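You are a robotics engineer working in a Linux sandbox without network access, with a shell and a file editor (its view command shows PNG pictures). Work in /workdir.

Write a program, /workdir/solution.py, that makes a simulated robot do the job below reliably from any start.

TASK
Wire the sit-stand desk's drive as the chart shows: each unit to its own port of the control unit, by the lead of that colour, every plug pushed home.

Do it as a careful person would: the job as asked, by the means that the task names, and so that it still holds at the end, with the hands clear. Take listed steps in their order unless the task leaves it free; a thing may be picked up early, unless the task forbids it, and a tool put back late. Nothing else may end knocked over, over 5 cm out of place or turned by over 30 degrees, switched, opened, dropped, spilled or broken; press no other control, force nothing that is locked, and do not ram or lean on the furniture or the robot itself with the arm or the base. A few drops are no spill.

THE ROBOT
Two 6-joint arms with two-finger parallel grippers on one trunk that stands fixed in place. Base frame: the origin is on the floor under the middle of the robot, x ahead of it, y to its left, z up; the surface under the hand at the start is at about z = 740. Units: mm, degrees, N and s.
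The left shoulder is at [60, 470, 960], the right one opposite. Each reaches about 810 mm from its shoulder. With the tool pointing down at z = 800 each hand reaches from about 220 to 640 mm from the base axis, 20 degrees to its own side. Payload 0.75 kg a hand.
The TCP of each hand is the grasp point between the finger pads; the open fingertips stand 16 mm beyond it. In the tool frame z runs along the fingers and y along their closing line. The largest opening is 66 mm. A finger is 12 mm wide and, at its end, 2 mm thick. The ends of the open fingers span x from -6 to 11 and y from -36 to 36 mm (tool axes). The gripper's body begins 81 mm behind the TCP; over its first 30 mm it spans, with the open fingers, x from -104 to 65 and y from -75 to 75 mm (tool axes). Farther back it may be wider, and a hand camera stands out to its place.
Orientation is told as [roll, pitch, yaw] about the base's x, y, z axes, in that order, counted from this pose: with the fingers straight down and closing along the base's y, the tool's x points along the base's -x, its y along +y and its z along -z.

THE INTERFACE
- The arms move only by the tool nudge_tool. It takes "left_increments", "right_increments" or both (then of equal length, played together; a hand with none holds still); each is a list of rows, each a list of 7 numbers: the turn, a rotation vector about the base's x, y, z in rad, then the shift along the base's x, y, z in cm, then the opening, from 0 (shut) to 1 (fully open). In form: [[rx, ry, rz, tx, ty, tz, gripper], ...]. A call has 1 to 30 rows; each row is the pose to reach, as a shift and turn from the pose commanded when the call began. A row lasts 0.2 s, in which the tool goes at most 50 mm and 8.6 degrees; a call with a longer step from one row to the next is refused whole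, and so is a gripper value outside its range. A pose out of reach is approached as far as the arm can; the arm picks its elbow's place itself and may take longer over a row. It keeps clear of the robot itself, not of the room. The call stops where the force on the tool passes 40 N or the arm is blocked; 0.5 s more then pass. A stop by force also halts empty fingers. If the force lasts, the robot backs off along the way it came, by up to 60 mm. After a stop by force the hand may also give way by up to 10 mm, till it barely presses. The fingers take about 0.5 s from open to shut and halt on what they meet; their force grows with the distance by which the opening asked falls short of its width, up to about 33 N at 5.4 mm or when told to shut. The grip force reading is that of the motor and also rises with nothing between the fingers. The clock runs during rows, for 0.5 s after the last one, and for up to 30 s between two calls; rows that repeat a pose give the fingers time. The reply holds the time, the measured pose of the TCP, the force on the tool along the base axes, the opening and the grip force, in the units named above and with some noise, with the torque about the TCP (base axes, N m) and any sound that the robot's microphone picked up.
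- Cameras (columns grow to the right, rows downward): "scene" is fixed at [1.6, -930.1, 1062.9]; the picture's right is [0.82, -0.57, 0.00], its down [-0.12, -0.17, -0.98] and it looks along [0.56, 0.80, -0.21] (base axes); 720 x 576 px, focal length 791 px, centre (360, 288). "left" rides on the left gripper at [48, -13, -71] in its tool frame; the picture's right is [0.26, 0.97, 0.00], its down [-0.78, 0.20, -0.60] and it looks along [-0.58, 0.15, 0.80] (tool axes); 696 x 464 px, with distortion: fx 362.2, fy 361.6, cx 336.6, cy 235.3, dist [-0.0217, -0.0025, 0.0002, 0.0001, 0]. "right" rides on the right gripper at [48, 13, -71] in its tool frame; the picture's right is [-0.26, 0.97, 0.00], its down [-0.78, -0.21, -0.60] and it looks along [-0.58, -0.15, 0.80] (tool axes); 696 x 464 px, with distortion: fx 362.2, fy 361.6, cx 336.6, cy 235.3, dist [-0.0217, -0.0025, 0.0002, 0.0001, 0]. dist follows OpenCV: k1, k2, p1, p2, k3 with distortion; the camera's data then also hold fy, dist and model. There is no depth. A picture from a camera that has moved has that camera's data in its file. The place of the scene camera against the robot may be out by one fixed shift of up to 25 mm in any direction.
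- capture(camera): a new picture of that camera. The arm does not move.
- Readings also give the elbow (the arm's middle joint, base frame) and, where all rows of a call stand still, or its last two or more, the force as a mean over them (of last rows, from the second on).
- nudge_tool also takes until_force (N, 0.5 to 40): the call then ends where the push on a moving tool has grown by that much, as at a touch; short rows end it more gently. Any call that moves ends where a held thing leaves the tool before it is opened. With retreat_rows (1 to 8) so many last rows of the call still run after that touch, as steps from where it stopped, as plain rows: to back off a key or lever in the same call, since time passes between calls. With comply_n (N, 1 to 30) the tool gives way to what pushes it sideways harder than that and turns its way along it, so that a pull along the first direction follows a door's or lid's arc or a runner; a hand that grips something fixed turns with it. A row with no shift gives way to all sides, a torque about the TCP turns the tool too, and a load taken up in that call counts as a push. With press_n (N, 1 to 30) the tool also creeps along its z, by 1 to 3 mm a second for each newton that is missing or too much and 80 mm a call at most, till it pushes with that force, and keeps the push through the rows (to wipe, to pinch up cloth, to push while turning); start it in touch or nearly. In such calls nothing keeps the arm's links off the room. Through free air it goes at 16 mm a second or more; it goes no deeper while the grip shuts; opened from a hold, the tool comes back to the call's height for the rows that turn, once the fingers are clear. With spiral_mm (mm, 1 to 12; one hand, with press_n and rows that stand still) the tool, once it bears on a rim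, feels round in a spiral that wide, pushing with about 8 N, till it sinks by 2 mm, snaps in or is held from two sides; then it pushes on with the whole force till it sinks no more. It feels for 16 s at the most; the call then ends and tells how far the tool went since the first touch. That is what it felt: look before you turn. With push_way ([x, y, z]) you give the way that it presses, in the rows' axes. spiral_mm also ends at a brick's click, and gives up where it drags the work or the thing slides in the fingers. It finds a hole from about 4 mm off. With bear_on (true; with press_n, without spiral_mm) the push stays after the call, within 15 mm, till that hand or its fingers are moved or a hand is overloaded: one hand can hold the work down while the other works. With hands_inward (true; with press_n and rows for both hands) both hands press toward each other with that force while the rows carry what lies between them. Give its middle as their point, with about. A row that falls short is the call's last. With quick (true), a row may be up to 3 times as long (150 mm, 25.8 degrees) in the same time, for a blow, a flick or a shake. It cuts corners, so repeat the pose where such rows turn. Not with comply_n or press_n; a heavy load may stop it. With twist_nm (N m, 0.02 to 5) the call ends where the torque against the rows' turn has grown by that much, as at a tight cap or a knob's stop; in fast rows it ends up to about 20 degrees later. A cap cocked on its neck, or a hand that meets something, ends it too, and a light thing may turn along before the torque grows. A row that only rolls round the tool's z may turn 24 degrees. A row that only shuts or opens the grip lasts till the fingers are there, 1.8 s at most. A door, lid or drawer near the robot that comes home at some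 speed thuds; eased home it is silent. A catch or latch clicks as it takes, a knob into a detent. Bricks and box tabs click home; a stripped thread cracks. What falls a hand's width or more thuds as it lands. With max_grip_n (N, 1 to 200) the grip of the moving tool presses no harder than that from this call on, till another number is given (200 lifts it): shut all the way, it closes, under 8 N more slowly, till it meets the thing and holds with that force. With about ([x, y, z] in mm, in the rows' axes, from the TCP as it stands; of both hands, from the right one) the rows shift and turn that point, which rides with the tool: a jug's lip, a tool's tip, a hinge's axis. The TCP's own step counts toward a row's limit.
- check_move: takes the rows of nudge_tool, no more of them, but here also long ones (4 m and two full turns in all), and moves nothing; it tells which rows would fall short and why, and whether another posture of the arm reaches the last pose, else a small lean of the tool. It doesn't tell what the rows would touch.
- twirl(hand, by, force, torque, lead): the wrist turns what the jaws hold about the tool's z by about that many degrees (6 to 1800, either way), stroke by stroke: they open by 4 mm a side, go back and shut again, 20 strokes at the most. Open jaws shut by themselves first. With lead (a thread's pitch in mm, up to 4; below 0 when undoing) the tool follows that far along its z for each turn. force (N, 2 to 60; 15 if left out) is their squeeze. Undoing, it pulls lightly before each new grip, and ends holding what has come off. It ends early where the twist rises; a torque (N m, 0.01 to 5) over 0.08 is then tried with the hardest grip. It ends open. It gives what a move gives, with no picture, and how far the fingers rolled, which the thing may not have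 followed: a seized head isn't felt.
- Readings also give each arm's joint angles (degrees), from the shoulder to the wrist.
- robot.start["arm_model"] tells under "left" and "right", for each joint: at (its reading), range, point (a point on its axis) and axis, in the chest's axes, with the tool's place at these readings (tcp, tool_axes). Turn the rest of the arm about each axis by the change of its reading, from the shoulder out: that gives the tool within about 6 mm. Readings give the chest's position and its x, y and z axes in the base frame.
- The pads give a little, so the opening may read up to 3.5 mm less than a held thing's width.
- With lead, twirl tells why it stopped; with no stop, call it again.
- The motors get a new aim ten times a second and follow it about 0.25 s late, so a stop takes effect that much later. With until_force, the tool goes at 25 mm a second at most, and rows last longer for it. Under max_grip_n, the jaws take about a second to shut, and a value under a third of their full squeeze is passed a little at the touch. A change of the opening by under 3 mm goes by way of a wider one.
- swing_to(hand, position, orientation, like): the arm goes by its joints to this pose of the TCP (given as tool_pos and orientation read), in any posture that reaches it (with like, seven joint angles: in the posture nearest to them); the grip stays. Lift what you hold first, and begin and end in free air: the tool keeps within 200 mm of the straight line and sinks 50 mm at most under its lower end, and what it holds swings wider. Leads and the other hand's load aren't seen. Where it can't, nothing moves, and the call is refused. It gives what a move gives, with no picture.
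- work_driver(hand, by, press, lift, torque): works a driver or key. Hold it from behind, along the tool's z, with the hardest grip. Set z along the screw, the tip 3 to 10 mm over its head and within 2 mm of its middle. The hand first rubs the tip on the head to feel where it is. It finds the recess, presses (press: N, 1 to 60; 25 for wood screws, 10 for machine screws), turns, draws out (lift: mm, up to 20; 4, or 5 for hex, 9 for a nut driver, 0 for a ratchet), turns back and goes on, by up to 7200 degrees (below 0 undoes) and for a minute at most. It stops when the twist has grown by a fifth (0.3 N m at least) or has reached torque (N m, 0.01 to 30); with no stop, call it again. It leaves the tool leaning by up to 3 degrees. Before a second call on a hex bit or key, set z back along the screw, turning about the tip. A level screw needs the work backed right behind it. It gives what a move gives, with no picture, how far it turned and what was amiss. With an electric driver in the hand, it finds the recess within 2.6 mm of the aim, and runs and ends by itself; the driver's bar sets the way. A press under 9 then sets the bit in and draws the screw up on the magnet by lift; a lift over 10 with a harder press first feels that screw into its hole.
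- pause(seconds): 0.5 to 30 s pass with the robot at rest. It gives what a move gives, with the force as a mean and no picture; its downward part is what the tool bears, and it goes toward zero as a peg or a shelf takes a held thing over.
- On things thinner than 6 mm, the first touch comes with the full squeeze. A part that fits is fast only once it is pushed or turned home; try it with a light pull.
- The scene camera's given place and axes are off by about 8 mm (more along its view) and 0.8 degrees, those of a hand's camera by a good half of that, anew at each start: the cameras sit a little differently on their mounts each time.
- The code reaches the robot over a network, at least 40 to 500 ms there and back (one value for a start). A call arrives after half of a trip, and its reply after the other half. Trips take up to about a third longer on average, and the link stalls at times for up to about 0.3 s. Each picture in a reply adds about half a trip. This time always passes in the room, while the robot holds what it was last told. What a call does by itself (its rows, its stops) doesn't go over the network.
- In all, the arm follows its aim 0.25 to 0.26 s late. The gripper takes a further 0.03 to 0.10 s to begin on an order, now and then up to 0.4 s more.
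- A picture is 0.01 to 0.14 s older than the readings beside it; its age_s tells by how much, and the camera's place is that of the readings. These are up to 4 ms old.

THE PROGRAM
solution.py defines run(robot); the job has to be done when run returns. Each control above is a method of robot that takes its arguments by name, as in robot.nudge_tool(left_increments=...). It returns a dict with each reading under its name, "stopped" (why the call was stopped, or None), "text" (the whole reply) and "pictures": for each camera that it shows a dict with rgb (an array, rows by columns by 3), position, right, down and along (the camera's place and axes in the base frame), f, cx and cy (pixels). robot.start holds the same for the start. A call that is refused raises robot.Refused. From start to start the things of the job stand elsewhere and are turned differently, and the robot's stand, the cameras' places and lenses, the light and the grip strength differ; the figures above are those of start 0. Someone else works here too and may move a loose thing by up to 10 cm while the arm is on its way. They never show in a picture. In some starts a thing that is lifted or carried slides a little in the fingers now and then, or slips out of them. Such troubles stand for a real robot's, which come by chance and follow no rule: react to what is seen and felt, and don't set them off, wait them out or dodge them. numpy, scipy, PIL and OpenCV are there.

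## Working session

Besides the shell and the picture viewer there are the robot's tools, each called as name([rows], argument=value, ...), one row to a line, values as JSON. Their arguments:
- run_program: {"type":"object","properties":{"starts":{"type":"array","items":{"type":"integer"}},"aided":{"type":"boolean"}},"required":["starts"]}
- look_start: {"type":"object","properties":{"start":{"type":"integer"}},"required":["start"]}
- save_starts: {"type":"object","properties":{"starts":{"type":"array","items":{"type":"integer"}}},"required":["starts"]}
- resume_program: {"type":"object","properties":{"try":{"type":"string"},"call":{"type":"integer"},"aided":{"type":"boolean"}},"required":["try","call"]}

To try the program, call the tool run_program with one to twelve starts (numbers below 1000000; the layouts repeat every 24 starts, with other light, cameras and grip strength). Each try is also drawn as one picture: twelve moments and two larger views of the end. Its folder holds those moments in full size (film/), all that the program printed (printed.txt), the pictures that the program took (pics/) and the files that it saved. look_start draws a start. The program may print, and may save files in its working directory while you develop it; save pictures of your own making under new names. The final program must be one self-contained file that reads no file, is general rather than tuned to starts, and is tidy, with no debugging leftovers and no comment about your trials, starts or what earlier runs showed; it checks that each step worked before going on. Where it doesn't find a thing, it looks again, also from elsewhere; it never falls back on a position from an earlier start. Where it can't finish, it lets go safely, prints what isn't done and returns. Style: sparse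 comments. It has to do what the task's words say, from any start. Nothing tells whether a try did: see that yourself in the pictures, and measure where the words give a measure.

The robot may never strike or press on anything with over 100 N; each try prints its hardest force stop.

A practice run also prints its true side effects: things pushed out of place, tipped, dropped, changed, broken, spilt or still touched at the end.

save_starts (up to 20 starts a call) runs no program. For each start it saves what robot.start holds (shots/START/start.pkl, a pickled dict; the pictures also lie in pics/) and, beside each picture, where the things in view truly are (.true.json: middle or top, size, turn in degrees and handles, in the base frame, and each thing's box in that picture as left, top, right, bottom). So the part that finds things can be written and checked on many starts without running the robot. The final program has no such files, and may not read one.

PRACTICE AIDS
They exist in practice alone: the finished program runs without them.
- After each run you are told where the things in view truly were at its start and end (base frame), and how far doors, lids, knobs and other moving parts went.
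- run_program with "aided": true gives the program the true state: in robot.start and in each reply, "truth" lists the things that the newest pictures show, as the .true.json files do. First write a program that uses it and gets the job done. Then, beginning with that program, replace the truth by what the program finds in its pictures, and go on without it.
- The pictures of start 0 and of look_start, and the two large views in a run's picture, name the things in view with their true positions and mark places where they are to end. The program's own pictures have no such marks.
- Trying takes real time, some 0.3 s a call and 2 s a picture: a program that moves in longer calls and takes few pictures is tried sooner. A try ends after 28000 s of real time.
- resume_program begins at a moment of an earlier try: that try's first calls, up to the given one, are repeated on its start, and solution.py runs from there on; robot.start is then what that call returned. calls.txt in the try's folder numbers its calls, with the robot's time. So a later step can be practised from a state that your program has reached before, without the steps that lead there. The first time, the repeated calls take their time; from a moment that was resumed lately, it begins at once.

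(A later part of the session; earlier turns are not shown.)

run_program(starts=[2])

```text
start 2: the program ran to its end; ended at 724 s after 552 calls; force stops 2, the hardest at 40 N; side effects: none; picture: runs/012_start2/film.png
truly, at the start (base frame, mm): motor lead middle [293.0, 188.0, 742.0]; motor lead plug middle [390.0, 400.0, 748.0], turned -81.0 degrees; motor lead plug middle [449.0, 14.0, 748.0], turned -81.0 degrees; red lead middle [354.0, 227.0, 743.0]; red lead plug middle [454.0, 368.0, 746.0], turned -87.0 degrees; red lead plug middle [457.0, 89.0, 746.0], turned -92.0 degrees; yellow lead middle [365.0, 214.0, 743.0]; yellow lead plug middle [423.0, 302.0, 746.0], turned -87.0 degrees; yellow lead plug middle [452.0, 145.0, 746.0], turned -80.0 degrees; motor lead middle [301.0, -197.0, 742.0]; motor lead plug middle [370.0, -421.0, 748.0], turned -106.0 degrees; motor lead plug middle [480.0, -47.0, 748.0], turned -106.0 degrees; blue lead middle [305.0, -221.0, 743.0]; blue lead plug middle [390.0, -371.0, 746.0], turned -96.0 degrees; blue lead plug middle [421.0, -92.0, 746.0], turned -97.0 degrees; white lead middle [358.0, -298.0, 743.0]
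truly, at the end (base frame, mm): motor lead middle [353.0, 190.0, 749.0]; motor lead plug middle [521.0, 375.0, 783.0], turned -90.0 degrees; motor lead plug middle [449.0, 14.0, 748.0], turned -81.0 degrees; red lead middle [410.0, 176.0, 757.0]; red lead plug middle [520.0, 265.0, 782.0], turned -90.0 degrees; red lead plug middle [521.0, 85.0, 782.0], turned -89.0 degrees; yellow lead middle [433.0, 105.0, 763.0]; yellow lead plug middle [522.0, 175.0, 782.0], turned -90.0 degrees; yellow lead plug middle [490.0, 55.0, 747.0], turned -63.0 degrees; motor lead middle [381.0, -234.0, 754.0]; motor lead plug middle [520.0, -405.0, 783.0], turned -90.0 degrees; motor lead plug middle [521.0, -75.0, 782.0], turned -90.0 degrees; blue lead middle [409.0, -203.0, 760.0]; blue lead plug middle [522.0, -295.0, 783.0], turned -89.0 degrees; blue lead plug middle [522.0, -115.0, 782.0], turned -90.0 degrees; white lead middle [448.0, -108.0, 770.0]

==== SENSE yellow left 40
   [pic 121] call 492 left
   board (0.7865583294206985, 481) [-1.43 -1.25 -0.74  0.33 -0.12 -0.1 ]
found 999
trouble the plug isn't where it was
   [pic 122] call 497 left
   board (0.9262321711978032, 587) [ 0.35 -0.11  1.13 -0.04  0.15  0.03]
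   [pic 123] call 499 left
   [pic 124] call 501 left
   [pic 125] call 504 right
   [pic 126] call 506 right
   [pic 127] call 508 right
   M1 black [-71.88  30.67   6.39] [-0.89  0.29  8.11]
   SENSE yellow [-69.65 163.47   5.08] [ 1.81 -0.11 13.08]
   bump sensor yellow [-99.22 319.67   5.01] [ 2.95 -0.26  8.37]
==== bump sensor yellow left 15
   [pic 128] call 511 left
found 0.7207412872690003
   [pic 129] call 513 left
follow 0.8 [ 0.64 -0.06 -0.03  1.76 -0.96  0.11]
   [pic 130] call 517 left
follow 0.68 [-0.22 -0.03  0.42 -0.06 -0.92 -0.27]
   [pic 131] call 521 left
gap 16.0 held [-0.48  0.59  1.5   0.35 -0.83 -0.06]
   [pic 132] call 523 left
   [pic 133] call 528 left
check 0.74 [ 0.09  0.46  0.94 -0.01 -0.65  0.69]
   [pic 134] call 533 left
check 0.74 [ 0.1   0.37  0.97 -0.02 -0.69  0.46]
-8 [-19.5   -0.17   0.93   0.02   0.14  -0.22] [-10.4   7.7   2.1]
-5 [-17.78   0.41   0.35   0.     0.05   0.17] [-9.5  7.6  4.2]
-2 [-13.53  -0.21   1.14  -0.27  -0.28   0.32] [-11.1   6.9   2.1]
push 0 [-10.86  -0.61   0.23   0.15   0.03  -0.27] [-11.7   8.3   2.3] [-0.04 -0.14  0.33  0.03 -0.28  0.27]
push 0 [-9.78 -0.5  -0.14  0.34  0.24 -0.12] [-13.1   8.7   3.6] [-0.16 -0.11  0.25  0.09 -0.53 -0.  ]
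push 0 [-8.88 -0.69 -0.14  0.34  0.23 -0.12] [-2.   0.   3.6] [-0.19 -0.1   0.22  0.11 -0.52 -0.05]
push 3 [-8.06 -0.3  -0.31  0.24  0.14 -0.05] [-15.8   9.4   1.7] [-0.76 -0.18 -0.32 -0.09 -0.53 -0.16]
push 6 [-4.75 -0.28 -0.19  0.15  0.02  0.04] [-11.2   3.9   1. ] [-1.2  -0.62 -0.09 -0.36 -0.91 -0.05]
push 6 [-4.06 -0.64 -0.42  0.16  0.13  0.15] [-21.1  10.6   0.6] [-1.39 -0.37 -0.62 -0.33 -0.78 -0.39]
push 9 [-3.67 -0.76 -0.36  0.27  0.22 -0.12] [-23.1   9.9  -0.9] [-2.01 -0.55 -0.85 -0.61 -1.21 -0.09]
push 12 [-2.34 -0.51 -0.31 -0.02  0.03  0.01] [-19.8   6.8  -2.3] [-2.48 -0.66 -1.3  -0.92 -1.08 -0.13]
push 12 [-0.22 -0.13  0.05 -0.21 -0.19  0.07] [-22.4   7.8  -1.9] [-2.39 -0.54 -1.51 -0.91 -0.7  -0.16]
   !! 546 717.3 ['heard: snap']
push 12 [ 1.49 -0.42 -0.05 -0.21 -0.19  0.07] [-28.   11.6  -2.7] [-2.45 -0.53 -1.56 -0.89 -0.68 -0.23]
   [pic 135] call 547 left
   [pic 136] call 552 left
seat 0.6760935133330522 [ 1.07 -0.39  0.37  0.89 -0.79 -1.02]
not done: ['M1', 'SENSE', 'USB']
```

```bash
cd /workdir && grep -v "pic \|^-[852] " $(ls -d runs/* | tail -1)/printed.txt | cut -c1-150 | sed 's/  */ /g' | head -230
```

```text
 board (0.94627693533687, 762) [28.2 10.38 -1.21 -0.25 -0.97 1.27]
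 board (0.9709873622312596, 309) [-4.16 0.07 0.42 0.76 1.41 -3.63]
 board (0.9737771166674898, 650) [ 2.41 -0.22 2.86 -0.08 -0.33 0.32]
 board (0.8787976926390668, 663) [ 0.01 1.33 0.02 -0.26 -0.06 0.16]
 board (0.8305449515238112, 307) [-1.28 1.15 0.15 -0.23 0.04 -0.06]
 board (0.9255861495799452, 693) [ 1.67 -0.88 -0.53 0.1 0.04 -0.11]
 M1 black [-71.59 30.68 6.33] [-0.93 0.39 7.97]
 left column black [-130.55 416.88 6.69] [0.17 0.08 8.86]
 M2 black [-40.47 -35.02 6.42] [ 0.52 -0.26 -14.84]
 right column black [-151.49 -411.55 6.43] [ 0.04 -0.03 -16.85]
 DC red [-61.83 103.52 4.79] [ 1.76 0.54 -1.62]
 power supply red [-65.76 383.08 4.81] [-2.15 0.47 2.57]
 SENSE yellow [-69.36 163.26 4.88] [ 1.8 0.3 10.93]
 bump sensor yellow [-98.75 318.96 5.3 ] [ 2.23 -0.84 4.56]
 KEYS blue [-100.47 -78.59 4.81] [ 1.61 0.96 -6.39]
 keypad blue [-131.11 -358.88 4.22] [-3.27 2.01 -7.8 ]
 USB white [-135.1 -180.34 5.15] [-0.94 -0.12 27.48]
 charge pad white [ -54.84 -332.33 4.8 ] [-1.33 0.61 27.31]
==== DC red left 15
 board (0.937352864542003, 439) [-0.11 -2.08 -0.94 0.26 -0.06 0.06]
found 0.966348239616991
follow 0.8 [ 0.38 0.04 -0.11 1.32 -0.28 0.25]
follow 0.73 [ 0.88 0.12 -0.14 1.45 -0.36 0.57]
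gap 16.1 held [-1.46 2.25 -1.6 1.56 -0.18 -0.09]
check 0.87 [-0.24 0.29 1.32 0.05 -0.64 -0.82]
check 0.82 [-0.26 0.33 1.42 0.09 -0.72 -0.66]
push 0 [-8.1 -0.61 0.34 -0.03 0.23 -0.2 ] [-14.5 12.9 2. ] [ 0.03 -0.14 0.4 -0.29 -0.35 0.4 ]
push 0 [-6.52 0.39 -0.29 0.07 0.34 0.04] [-13. 11.7 2.8] [ 0.05 -0.09 0.19 -0.25 -0.38 0.16]
push 0 [-6.01 0.32 -0.36 0.16 0.24 0.05] [-16.8 15.9 3.8] [-0.08 0.09 -0.21 -0.05 -0.19 -0.09]
push 3 [-4.84 0.45 -0.6 0.17 0.34 0.07] [-20.4 16.5 3.3] [-0.77 -0.25 -0.07 -0.44 -0.68 0.04]
push 3 [-4.21 0.47 -0.38 0.18 0.26 0.17] [-20.9 15.9 2.7] [-0.83 -0.11 -0.33 -0.32 -0.55 -0.19]
push 6 [-3.46 -0.05 -0.52 -0.02 0.35 0.12] [-9.1 2.9 0.9] [-1.54 -0.3 -0.49 -0.86 -0.73 -0.03]
push 9 [-3.07 -0.06 -0.63 -0.02 0.33 0.02] [-17.9 7.5 1. ] [-2.33 -0.37 -0.91 -1.15 -0.87 0.01]
push 12 [-0.46 -0.15 -0.49 -0.11 0.12 0.11] [-25.6 14.5 -1.8] [-2.97 -0.78 -0.63 -1.35 -1.15 0.01]
 !! 51 70.4 ['heard: snap']
push 12 [ 1.88 0.02 -0.65 -0.08 -0.06 -0.08] [-29.4 18.2 0.1] [-3.02 -0.59 -1.08 -1.18 -0.77 0.04]
seat 0.8920884428423885 [ 0.96 0.31 -1.02 0.6 0.49 0.13]
==== M1 black left 25
found 999
trouble the plug isn't where it was
 board (0.979253112033195, 553) [-1.31 0.26 -0.65 -0.18 -0.23 -0.01]
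 M1 black [-71.97 31.43 6.66] [-0.03 -0.58 9.01]
 left column black [-130.3 417.93 6.53] [1.51 0.1 9.19]
 M2 black [-40.79 -35.65 6.48] [ 0.53 -0.1 -15.23]
 right column black [-151.54 -410.38 6.72] [ -0.58 -0.26 -16.53]
 power supply red [-65.82 384.19 4.87] [0.98 0.46 4.1 ]
 SENSE yellow [-69.48 161.88 5.23] [-1.55 -0.32 10.29]
 bump sensor yellow [-98.51 317.22 5.34] [-1.15 -1.09 2.53]
 KEYS blue [-100.5 -79.94 5.01] [-2.86 -0.39 -7.96]
 keypad blue [-131.24 -356.92 4.71] [-0.09 1.24 -5.48]
 USB white [-134.75 -181.62 4.58] [-5.58 1.18 26.33]
 charge pad white [ -54.84 -332.89 4.8 ] [ 0.49 1.13 28.74]
==== KEYS blue right 15
 board (0.8817492190986167, 424) [-0.82 0.5 -1.24 -0.15 -0.18 -0.03]
found 0.6705682494022771
follow 0.77 [ 0.42 0.01 -0.35 -0.84 0.21 -0.06]
follow 0.78 [ 0.3 0.01 -0.24 -1.43 -0.54 0.08]
gap 15.8 held [-0.81 -0.16 -1.61 -1.59 -0.54 -0.09]
check 0.78 [ 0.02 -0.44 1.34 0.19 -1.2 -0.44]
check 0.74 [-0.1 -0.55 1.38 0.11 -0.98 -0.6 ]
push 0 [-11.17 -0.13 0.26 0.07 -0.05 0.22] [-14.4 -12. 2.1] [ 0.03 0.14 -0.23 -0.06 0.22 0.25]
push 0 [-9.73 0.45 -0.16 0.01 0.04 0.21] [-13.6 -12.3 3.2] [-0.06 0.05 -0.13 -0.06 0.08 0.17]
push 0 [-9.37 0.46 -0.17 0.01 0.13 0.2 ] [-14.4 -13. 3.2] [-0.11 0.17 -0.35 -0.12 0.1 0.12]
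push 3 [-7.61 -0.12 -0.18 -0.2 0.26 -0.04] [-12.9 -7.5 2.5] [-0.73 -0.35 0.07 -0.36 -0.75 0.06]
push 3 [-5.5 0.03 -0.08 -0.1 0.16 -0.01] [-19.2 -14.4 2. ] [-0.72 -0.32 -0. -0.35 -0.57 0.07]
push 3 [-5.33 -0.07 -0.09 -0.18 0.26 0.06] [-19.2 -13.4 1.2] [-0.84 -0.08 -0.45 -0.34 -0.51 0. ]
push 6 [-4.76 -0.44 -0.11 -0.09 0.37 -0.02] [-20.5 -12.5 1.2] [-1.45 -0.3 -0.63 -0.79 -0.82 0.11]
push 9 [-3.15 -0.18 -0.5 -0. 0.26 -0.29] [-12.1 -3.7 1.4] [-2.14 -0.67 -0.65 -1. -1.05 -0.19]
push 9 [-2.86 -0.21 -0.5 0.01 0.25 -0.39] [-25.2 -14.4 0.3] [-2.24 -0.47 -1.07 -0.94 -0.87 -0.44]
push 12 [-2.43 -0.3 -0.13 -0.17 0.46 -0.24] [-28.9 -17. -0.7] [-2.93 -0.8 -0.92 -1.32 -1.62 -0.13]
 !! 113 152.7 ['heard: snap']
push 15 [ 1.14 -0.81 -0.2 -0.08 0.18 -0.01] [-29.8 -15.1 -4.2] [-3.42 -1.22 -0.8 -1.52 -1.7 0.27]
seat 0.7803165093724806 [ 0.94 -0.03 -0.97 -0.02 1.29 0.62]
==== M2 black right 15
found 0.5519441650358607
follow 0.8 [ 0.16 0.12 -0.08 -0.54 -0.22 0.04]
follow 0.76 [ 0.39 -0.15 -0.15 -1.46 -0.39 -0.34]
gap 19.2 held [-0.64 -1.18 -1.07 -1.72 -0.13 -0.11]
check 0.63 [ 0.35 -0.33 0.65 -0.15 -0.39 0.19]
check 0.65 [ 0.39 -0.49 0.65 -0.08 -0.42 -0.06]
push 0 [-10.58 -0.8 -0.77 0.11 -0.21 0.19] [-14.5 -13.9 1.7] [ 0.1 0.15 -0.5 0.09 0.61 0.15]
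push 0 [-8.99 0.08 -0.88 0.02 -0.19 0.18] [-15.1 -15.3 2.8] [-0.08 0.16 -0.54 0.18 0.53 -0.07]
push 0 [-7.94 0.98 -0.85 -0.03 0.21 0.15] [-17.5 -15.7 3.3] [-0.1 -0.15 0.17 -0.17 -0.16 0.15]
push 0 [-7.84 1.06 -0.85 -0.03 0.21 0.06] [-16. -15.6 3.1] [-0.18 -0.01 -0.1 -0.13 -0.07 -0.07]
push 3 [-6.77 0.36 -0.97 -0.14 0.33 0.03] [-2.8 1.2 4.2] [-0.85 -0.4 0.07 -0.49 -0.64 0.1 ]
push 3 [-4.62 -0.19 -0.96 0.14 0.11 -0.1 ] [-7.7 -3.5 3.3] [-0.73 -0.21 -0.34 -0.47 -0.08 -0.02]
push 3 [-4.45 -0.22 -0.87 -0.05 0.22 -0.05] [-20.5 -17.8 1.5] [-0.89 -0.01 -0.7 -0.4 -0.15 -0.13]
push 6 [-3.2 0.15 -1.09 -0.03 0.33 -0.24] [-6.5 0.1 1.5] [-1.61 -0.57 -0.19 -0.82 -0.82 -0.15]
push 6 [-3.24 0.07 -1.01 -0.12 0.42 -0.07] [-25.7 -19.1 1.8] [-1.69 -0.38 -0.54 -0.83 -0.77 -0.05]
push 9 [-2.22 0.08 -1. 0.17 0.29 -0.69] [-7.2 0.3 2.6] [-2.42 -0.62 -0.67 -1.13 -0.86 -0.66]
push 9 [-1.9 0.07 -1.08 0.16 0.19 -0.68] [-27.5 -18.9 2. ] [-2.49 -0.44 -1.06 -1. -0.6 -0.82]
 !! 158 203.4 ['heard: snap']
push 12 [ 1.58 -0.28 -1.1 -0.03 0.22 -0.14] [-18.8 -7.2 -1.1] [-3.03 -1.2 -0.15 -1.4 -1.42 0.14]
seat 0.5160052085725066 [ 7.22 -0.2 0.57 0. -0.26 0.68]
==== SENSE yellow left 40
found 999
trouble the plug isn't where it was
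 left column black [-130.38 418.33 6.5 ] [-1.07 0.2 8.79]
 right column black [-151.47 -411.28 6.55] [ 0.03 -0.26 -17.82]
 power supply red [-65.93 385.33 4.76] [2.63 1.02 5.37]
 SENSE yellow [-69.55 162.62 5.27] [-1.26 -0.2 11.51]
 bump sensor yellow [-98.53 318.01 5.34] [-1.6 -0.73 3.95]
 keypad blue [-131.15 -358.67 4.78] [-2.26 0.67 -9.44]
 USB white [-134.66 -181.83 4.65] [-1.88 1.35 26.71]
 charge pad white [ -54.96 -332.3 4.55] [-1.53 2.07 25.86]
==== power supply red left 15
found 0.9241124465508659
follow 0.78 [ 0.25 -0.02 -0. 1.28 -0.27 0.05]
follow 0.77 [ 0.61 0.2 -0.18 1.79 -0.57 0.31]
gap 16.0 held [ 0.49 0.68 0.76 1.67 -0.58 0.22]
check 0.82 [-0.19 0.32 1.82 0.04 -1.63 0.15]
check 0.84 [-0.33 0.35 1.96 0.09 -1.71 0.27]
push 0 [-8.44 -0.15 1.23 -0.1 -0.08 -0.12] [-10.9 4.5 1.4] [ 0.03 0.15 -0.02 -0.12 0. 0.24]
push 0 [-7.17 -0.31 0.76 0. 0.12 -0.19] [-11.4 5.1 2.4] [-0.04 0.16 -0.1 -0.14 -0.14 0.26]
push 0 [-6.51 0.35 -0.31 0.1 0.31 -0.17] [-13.7 5.4 2.4] [-0. 0.07 -0.13 -0.16 -0.23 0.29]
push 3 [-5.41 0.17 -0.13 -0.1 0.32 -0.01] [-17.1 5.3 2.5] [-0.37 -0.15 -0.41 -0.56 -0.54 0.34]
push 3 [-5.15 0.11 -0.19 -0.09 0.51 0.01] [-19. 5.6 0.8] [-0.39 -0.12 -0.44 -0.69 -0.71 0.4 ]
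push 6 [-3.62 0.1 -0.16 0.12 0.42 -0.15] [-20.9 6.6 -0.5] [-0.83 -0.49 -0.47 -0.58 -1.2 0.39]
push 6 [-3.33 0.04 -0.19 0.21 0.52 -0.12] [-22.4 7.7 0.2] [-0.93 -0.39 -0.64 -0.5 -1.28 0.23]
push 9 [-2.54 -0.13 -0.19 0.11 0.51 0.06] [-25.4 7. -1.4] [-1.33 -0.65 -0.89 -0.74 -1.61 0.12]
 !! 220 287.9 ['heard: snap']
push 12 [ 1.45 -0.08 0.97 -0.16 -0.09 -0.21] [-23.9 6.2 -2.7] [-1.56 -0.84 -1.11 -0.92 -1.37 0.53]
seat 0.8587780747394009 [ 0.85 0.36 -0.95 0.07 1.1 -0.01]
==== USB white right 20
 board (0.8246485337703711, 443) [-0.38 1.44 -1.26 -0.22 -0.36 -0.14]
found 0.8594050940557142
follow 0.72 [ 0.04 0.09 0.33 0.4 -0.13 0.49]
follow 0.73 [ 0.26 -0.09 0.9 0.59 -0.41 0.28]
gap 16.1 held [-1.67 0.85 0.35 0.72 -0.2 -0.05]
check 0.58 [-0.19 -0.19 0.77 0.07 -0.51 -0.54]
check 0.58 [-0.23 -0.16 0.8 0.08 -0.55 -0.52]
push 0 [-12.05 0.81 -0. -0.07 -0.1 0.07] [-16. -18.5 2.2] [-0.16 0.03 -0.08 0.17 0.04 -0.15]
push 0 [-9.86 0.64 0.78 -0.07 -0.09 0.07] [-17.1 -18.6 2.1] [-0.08 -0.06 0.26 0.11 -0.19 0.01]
push 0 [-9.12 0.73 0.06 -0.14 -0.01 0.14] [-16.6 -19.2 3.1] [-0.18 0.07 -0.13 0.11 -0.05 -0.05]
push 3 [-7.82 0.24 0.02 -0.08 0.13 0.27] [-19.5 -19.8 1. ] [-0.91 -0.09 -0.31 -0.44 -0.24 0.28]
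push 3 [-6.78 0.65 -0. -0.14 0.21 0.04] [-18.4 -18.4 2.4] [-0.97 -0.32 0.17 -0.45 -0.66 0.1 ]
push 3 [-6.62 0.74 0.08 -0.14 0.32 -0.06] [-22.1 -21.6 2.1] [-1.03 -0.25 0.07 -0.5 -0.72 -0.03]
push 6 [-5.26 0.41 0.05 -0.14 0.42 -0.26] [-10.9 -5.4 2.9] [-1.78 -0.74 0.56 -0.94 -1.35 0.02]
push 6 [-5.07 0.38 -0.05 -0.12 0.4 -0.35] [-22.6 -18.1 2.6] [-1.87 -0.49 0.02 -0.86 -1.11 -0.25]
push 9 [-4.58 0.28 -0.05 -0.21 0.41 -0.28] [-26.6 -19.2 2.2] [-2.73 -0.76 0.05 -1.16 -1.48 -0.13]
 !! 264 340.8 ['stopped in row 3 (right hand): the force on the tool passed its limit at 40 N (the readings are from after the stop); the commanded 
push 12 [-3.85 0.58 -0.03 -0.22 0.31 -0.29] [13.5 16.6 3.7] [ 0.04 0.64 0.73 0.04 -0.16 -0.05]
NO SNAP
 !! 266 342.7 ['stopped in row 4 (right hand): the force on the tool passed its limit at 40 N (the readings are from after the stop); the commanded 
trouble stopped in row 4 (right hand): the force on the tool passed its limit at 40 N (the readings are from after the stop); the commanded pose is no
 M1 black [-71.69 30.72 6.35] [-0.56 0.39 7.62]
 left column black [-130.5 416.92 6.64] [0.29 0.12 8.7 ]
 right column black [-151.58 -411.65 6.43] [ 0.29 0.22 -17.34]
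 SENSE yellow [-69.56 163.4 5.01] [ 1.91 0.06 13.07]
 bump sensor yellow [-99.14 319.5 5.13] [ 3.32 -0.61 8.2 ]
 keypad blue [-131.38 -359.88 4.74] [ -3.94 0.49 -11.67]
 charge pad white [-109.61 -227.99 4.48] [ -0.39 0.79 -42.84]
==== charge pad white right 15
found 3.647249476965148
follow 0.67 [ 0.17 0.22 0.25 -0.8 -0.38 0.15]
follow 0.72 [ 0.1 0.32 0.52 -0.07 -0.44 0.46]
gap 16.1 held [ 0.68 -0.09 0.64 -0.13 -0.45 -0.25]
 board (0.9, 104) [ 0.63 1.37 -0.86 -0.09 -0.02 -0.14]
check 0.57 [-0.14 0.03 0.74 0.01 -0.34 0.08]
check 0.57 [-0.16 -0. 0.71 0.02 -0.22 -0.03]
push 0 [-10.9 -0.2 -0.4 0.09 0.12 -0.08] [-11.4 -7.3 1. ] [ 0.08 -0.06 0.05 -0.21 -0.02 0.13]
push 0 [-8.91 -0.36 -0.01 0.09 0.12 -0.08] [-12.4 -8.3 1.8] [ 0.07 0.04 -0.04 -0.21 -0.03 0.12]
push 0 [-8.14 -0.05 -0.13 0. 0.23 -0. ] [-13.8 -8.8 1.9] [-0.04 0.1 -0.16 -0.2 -0.12 0.1 ]
push 3 [-7.2 -0.06 0.13 -0.18 0.43 0.04] [-15.9 -9.9 1. ] [-0.58 -0.23 -0.16 -0.46 -0.87 0.25]
push 6 [-6.21 0.09 -0.09 0.03 0.43 0. ] [-15.9 -5.5 -0.2] [-1.07 -0.42 -0.57 -0.87 -0.96 0.36]
push 9 [-4.29 0.22 0.02 0.11 0.32 -0.08] [-25. -10.1 -1.1] [-1.57 -0.7 -0.78 -1.07 -1.17 0.31]
push 9 [-3.72 0.1 -0.29 -0.07 0.44 -0.03] [-26.9 -12.6 1.3] [-1.68 -0.64 -0.94 -0.94 -1.29 0.19]
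 !! 318 413.5 ['heard: snap']
push 12 [ 0.64 0.04 0.24 0.11 0.12 -0.17] [-19.5 -6.2 -1.7] [-2. -1.13 -0.67 -1.13 -1.52 0.25]
seat 0.7149761388083914 [ 0.45 0.22 -0.19 -0.27 -0.52 0.17]
==== keypad blue right 15
found 1.5101887866701937
follow 0.78 [ 0.22 0.15 0.21 -0.79 -0.89 0.36]
follow 0.79 [ 0.79 -0.34 0.14 -1.18 -0.81 -0.1 ]
gap 16.1 held [-1.82 -1.46 -0.41 -1.39 -0.46 -0.2 ]
check 0.77 [-0.23 -0.28 0.86 0.12 -0.72 -0.21]
check 0.76 [-0.28 -0.35 0.95 0.05 -0.76 -0.35]
push 0 [-11.68 0.82 0.44 -0.07 0.13 0.08] [-10.4 -4.6 2.6] [-0.11 -0.01 0.16 -0.04 -0.3 0.03]
push 0 [-10.28 0.45 0.93 0.01 0.12 -0. ] [-11. -4.8 1.6] [-0.07 0.15 -0.03 -0.13 -0.23 0.04]
push 0 [-9.55 0.26 -0.4 -0.07 0.33 0.08] [-12. -5. 2.] [-0.06 0. -0.03 -0.18 -0.29 0.17]
push 3 [-7.42 -0.21 -0.49 -0.18 0.23 -0.15] [-17.5 -6.8 1.3] [-0.41 -0.39 -0.14 -0.04 -0.72 -0.22]
push 3 [-5.42 -0.04 -0.4 -0.27 0.23 -0.27] [-15.8 -5.4 0.5] [-0.48 -0.4 -0.1 0.13 -0.82 -0.52]
push 3 [-4.65 -0.05 -0.32 -0.36 0.34 -0.3 ] [-19.2 -7.2 2.2] [-0.57 -0.29 -0.27 0.22 -0.92 -0.68]
push 6 [-3.91 -0.15 -0.36 -0.15 0.54 -0.24] [-19.7 -5.1 0.4] [-0.8 -0.54 -0.58 -0.44 -1.35 -0.12]
push 9 [-3. -0.35 -0.16 -0.24 0.56 -0.16] [-26.1 -7.4 -2.7] [-1.17 -0.78 -0.91 -0.5 -1.79 -0.08]
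push 12 [-2.08 -0.28 -0.05 -0.24 0.44 -0.27] [-28.8 -7.7 -2.3] [-1.58 -0.97 -1.38 -0.5 -2. -0.34]
 !! 361 463.8 ['heard: snap']
push 15 [ 1.66 -0.37 1.1 -0.06 -0.05 -0.11] [-31.6 -6.6 -5.4] [-1.8 -1.21 -1.59 -0.64 -1.96 -0.07]
seat 0.766702315294737 [ 0.53 0.16 -0.92 0.43 1.95 0.82]
==== right column black right 9
found 1.8101986611557914
follow 0.81 [-0.03 0.04 0.53 -0.49 -0.23 0.01]
follow 0.77 [ 0.7 -0.35 0.56 -1.5 -0.59 -0.02]
gap 19.0 held [ 0.89 -0.04 0.61 -1.47 -0.58 -0.08]
check 0.67 [-0.64 -0.17 0.69 -0.01 -0.14 -0.01]
check 0.69 [-0.56 -0.18 0.64 -0.04 -0.34 0.04]
push 0 [-9.45 -0.85 0.57 -0.01 -0.1 -0.06] [-11.6 -1.8 2. ] [0.11 0.03 0.06 0.04 0. 0.02]
push 0 [-7.79 -0.54 -0.37 -0.01 0.1 -0.07] [-12.7 -1.9 2.5] [ 0.05 -0. -0.07 -0. -0.02 -0.01]
push 0 [-7.2 -0.62 -0.29 -0.01 0.2 -0.07] [-14.3 -1.9 2.5] [ 0.05 0.11 -0.26 -0.04 -0.05 0.01]
push 3 [-4.81 -0.42 -0.22 0.13 0.3 0.16] [-17.1 -1.3 2.1] [-0.01 -0.41 -0.13 -0.41 -0.8 0.56]
push 3 [-3.94 -0.21 -0.35 0.13 0.5 0.15] [-19.4 -2.2 2.7] [-0.05 -0.3 -0.34 -0.45 -0.89 0.53]
push 6 [-3.32 -0.34 -0.14 0.32 0.39 -0.21] [-17.2 -0.9 0.8] [-0.15 -0.44 -0.96 -0.69 -1.07 0.34]
push 9 [-2.1 -0.34 -0.33 0.31 0.29 -0.21] [-22.2 -2. -0.5] [-0.32 -0.76 -1.33 -0.72 -1.36 0.32]
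 !! 402 511.5 ['heard: snap']
push 9 [-0.03 -0.14 -0.4 0.31 -0. -0.21] [-25.9 -2. -4.4] [-0.35 -0.77 -1.38 -0.63 -1.01 0.22]
seat 0.7843959063938031 [-0.18 0.05 -0.83 -0.16 1.62 -0.14]
==== M1 black left 25
found 999
trouble the plug isn't where it was
 M1 black [-71.85 31.57 6.58] [ 0.36 -0.27 8.88]
 left column black [-130.47 418.01 6.55] [2.38 0.03 9.49]
 SENSE yellow [-69.67 162.2 5.17] [-1.61 -0.21 11.26]
 bump sensor yellow [-99.16 317.3 5.1 ] [-1.28 -0.16 5.14]
 USB white [ 14.23 -23.29 6.79] [-2.11 -1.34 -6.57]
==== left column black left 12
found 0.8191352456143721
follow 0.79 [ 0.2 0.33 0.21 1.93 -0.18 0.19]
follow 0.66 [ 0.16 0.03 0.48 1.05 -0.62 0.06]
gap 19.2 held [-0.58 0.15 1.11 0.79 -0.61 -0.2 ]
check 0.78 [ 0.39 0.17 0.84 -0.13 0.19 -0.38]
check 0.73 [ 0.46 0.18 0.79 -0.07 0.05 -0.42]
push 0 [-11.83 -0.11 0.06 0.06 -0.19 -0.06] [-10.4 2.3 1.8] [-0.07 0.12 -0.26 0.2 0.31 -0.16]
push 0 [-9.32 -0.3 0.25 0.06 -0.19 -0.06] [-10.3 1.2 1.9] [-0.07 0.04 -0.06 0.19 0.18 -0.16]
push 0 [-7.93 -0.46 0.02 0.14 -0.08 -0.04] [-12.7 2.2 3.4] [-0.16 0.11 -0.23 0.31 0.15 -0.34]
push 0 [-7.46 -0.43 -0.04 0.15 0.11 -0.03] [-14.5 3. 4. ] [-0.17 0.16 -0.29 0.25 -0.02 -0.31]
push 3 [-5.59 -0.02 0.19 0.16 0.32 -0.22] [-14.1 2.2 1.5] [-0.25 -0.28 -0.17 -0.06 -0.89 0.21]
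push 3 [-4.31 -0.3 -0.05 0.16 0.41 -0.21] [-18.6 3.9 2.5] [-0.3 -0.28 -0.23 -0.07 -0.93 0.16]
push 3 [-4.04 -0.24 -0. 0.16 0.61 -0.1 ] [-19.5 3.1 3. ] [-0.31 -0.21 -0.3 -0.13 -1.12 0.09]
push 6 [-3.54 -0.35 0.11 -0.13 0.51 0.05] [-21.6 3.3 2. ] [-0.44 -0.39 -0.79 -0.59 -1.29 0.28]
push 9 [-1.07 -0.44 -0.18 -0.11 0.1 -0.06] [-19.4 1.4 -1.2] [-0.66 -0.76 -1.07 -0.5 -1.25 0.25]
```

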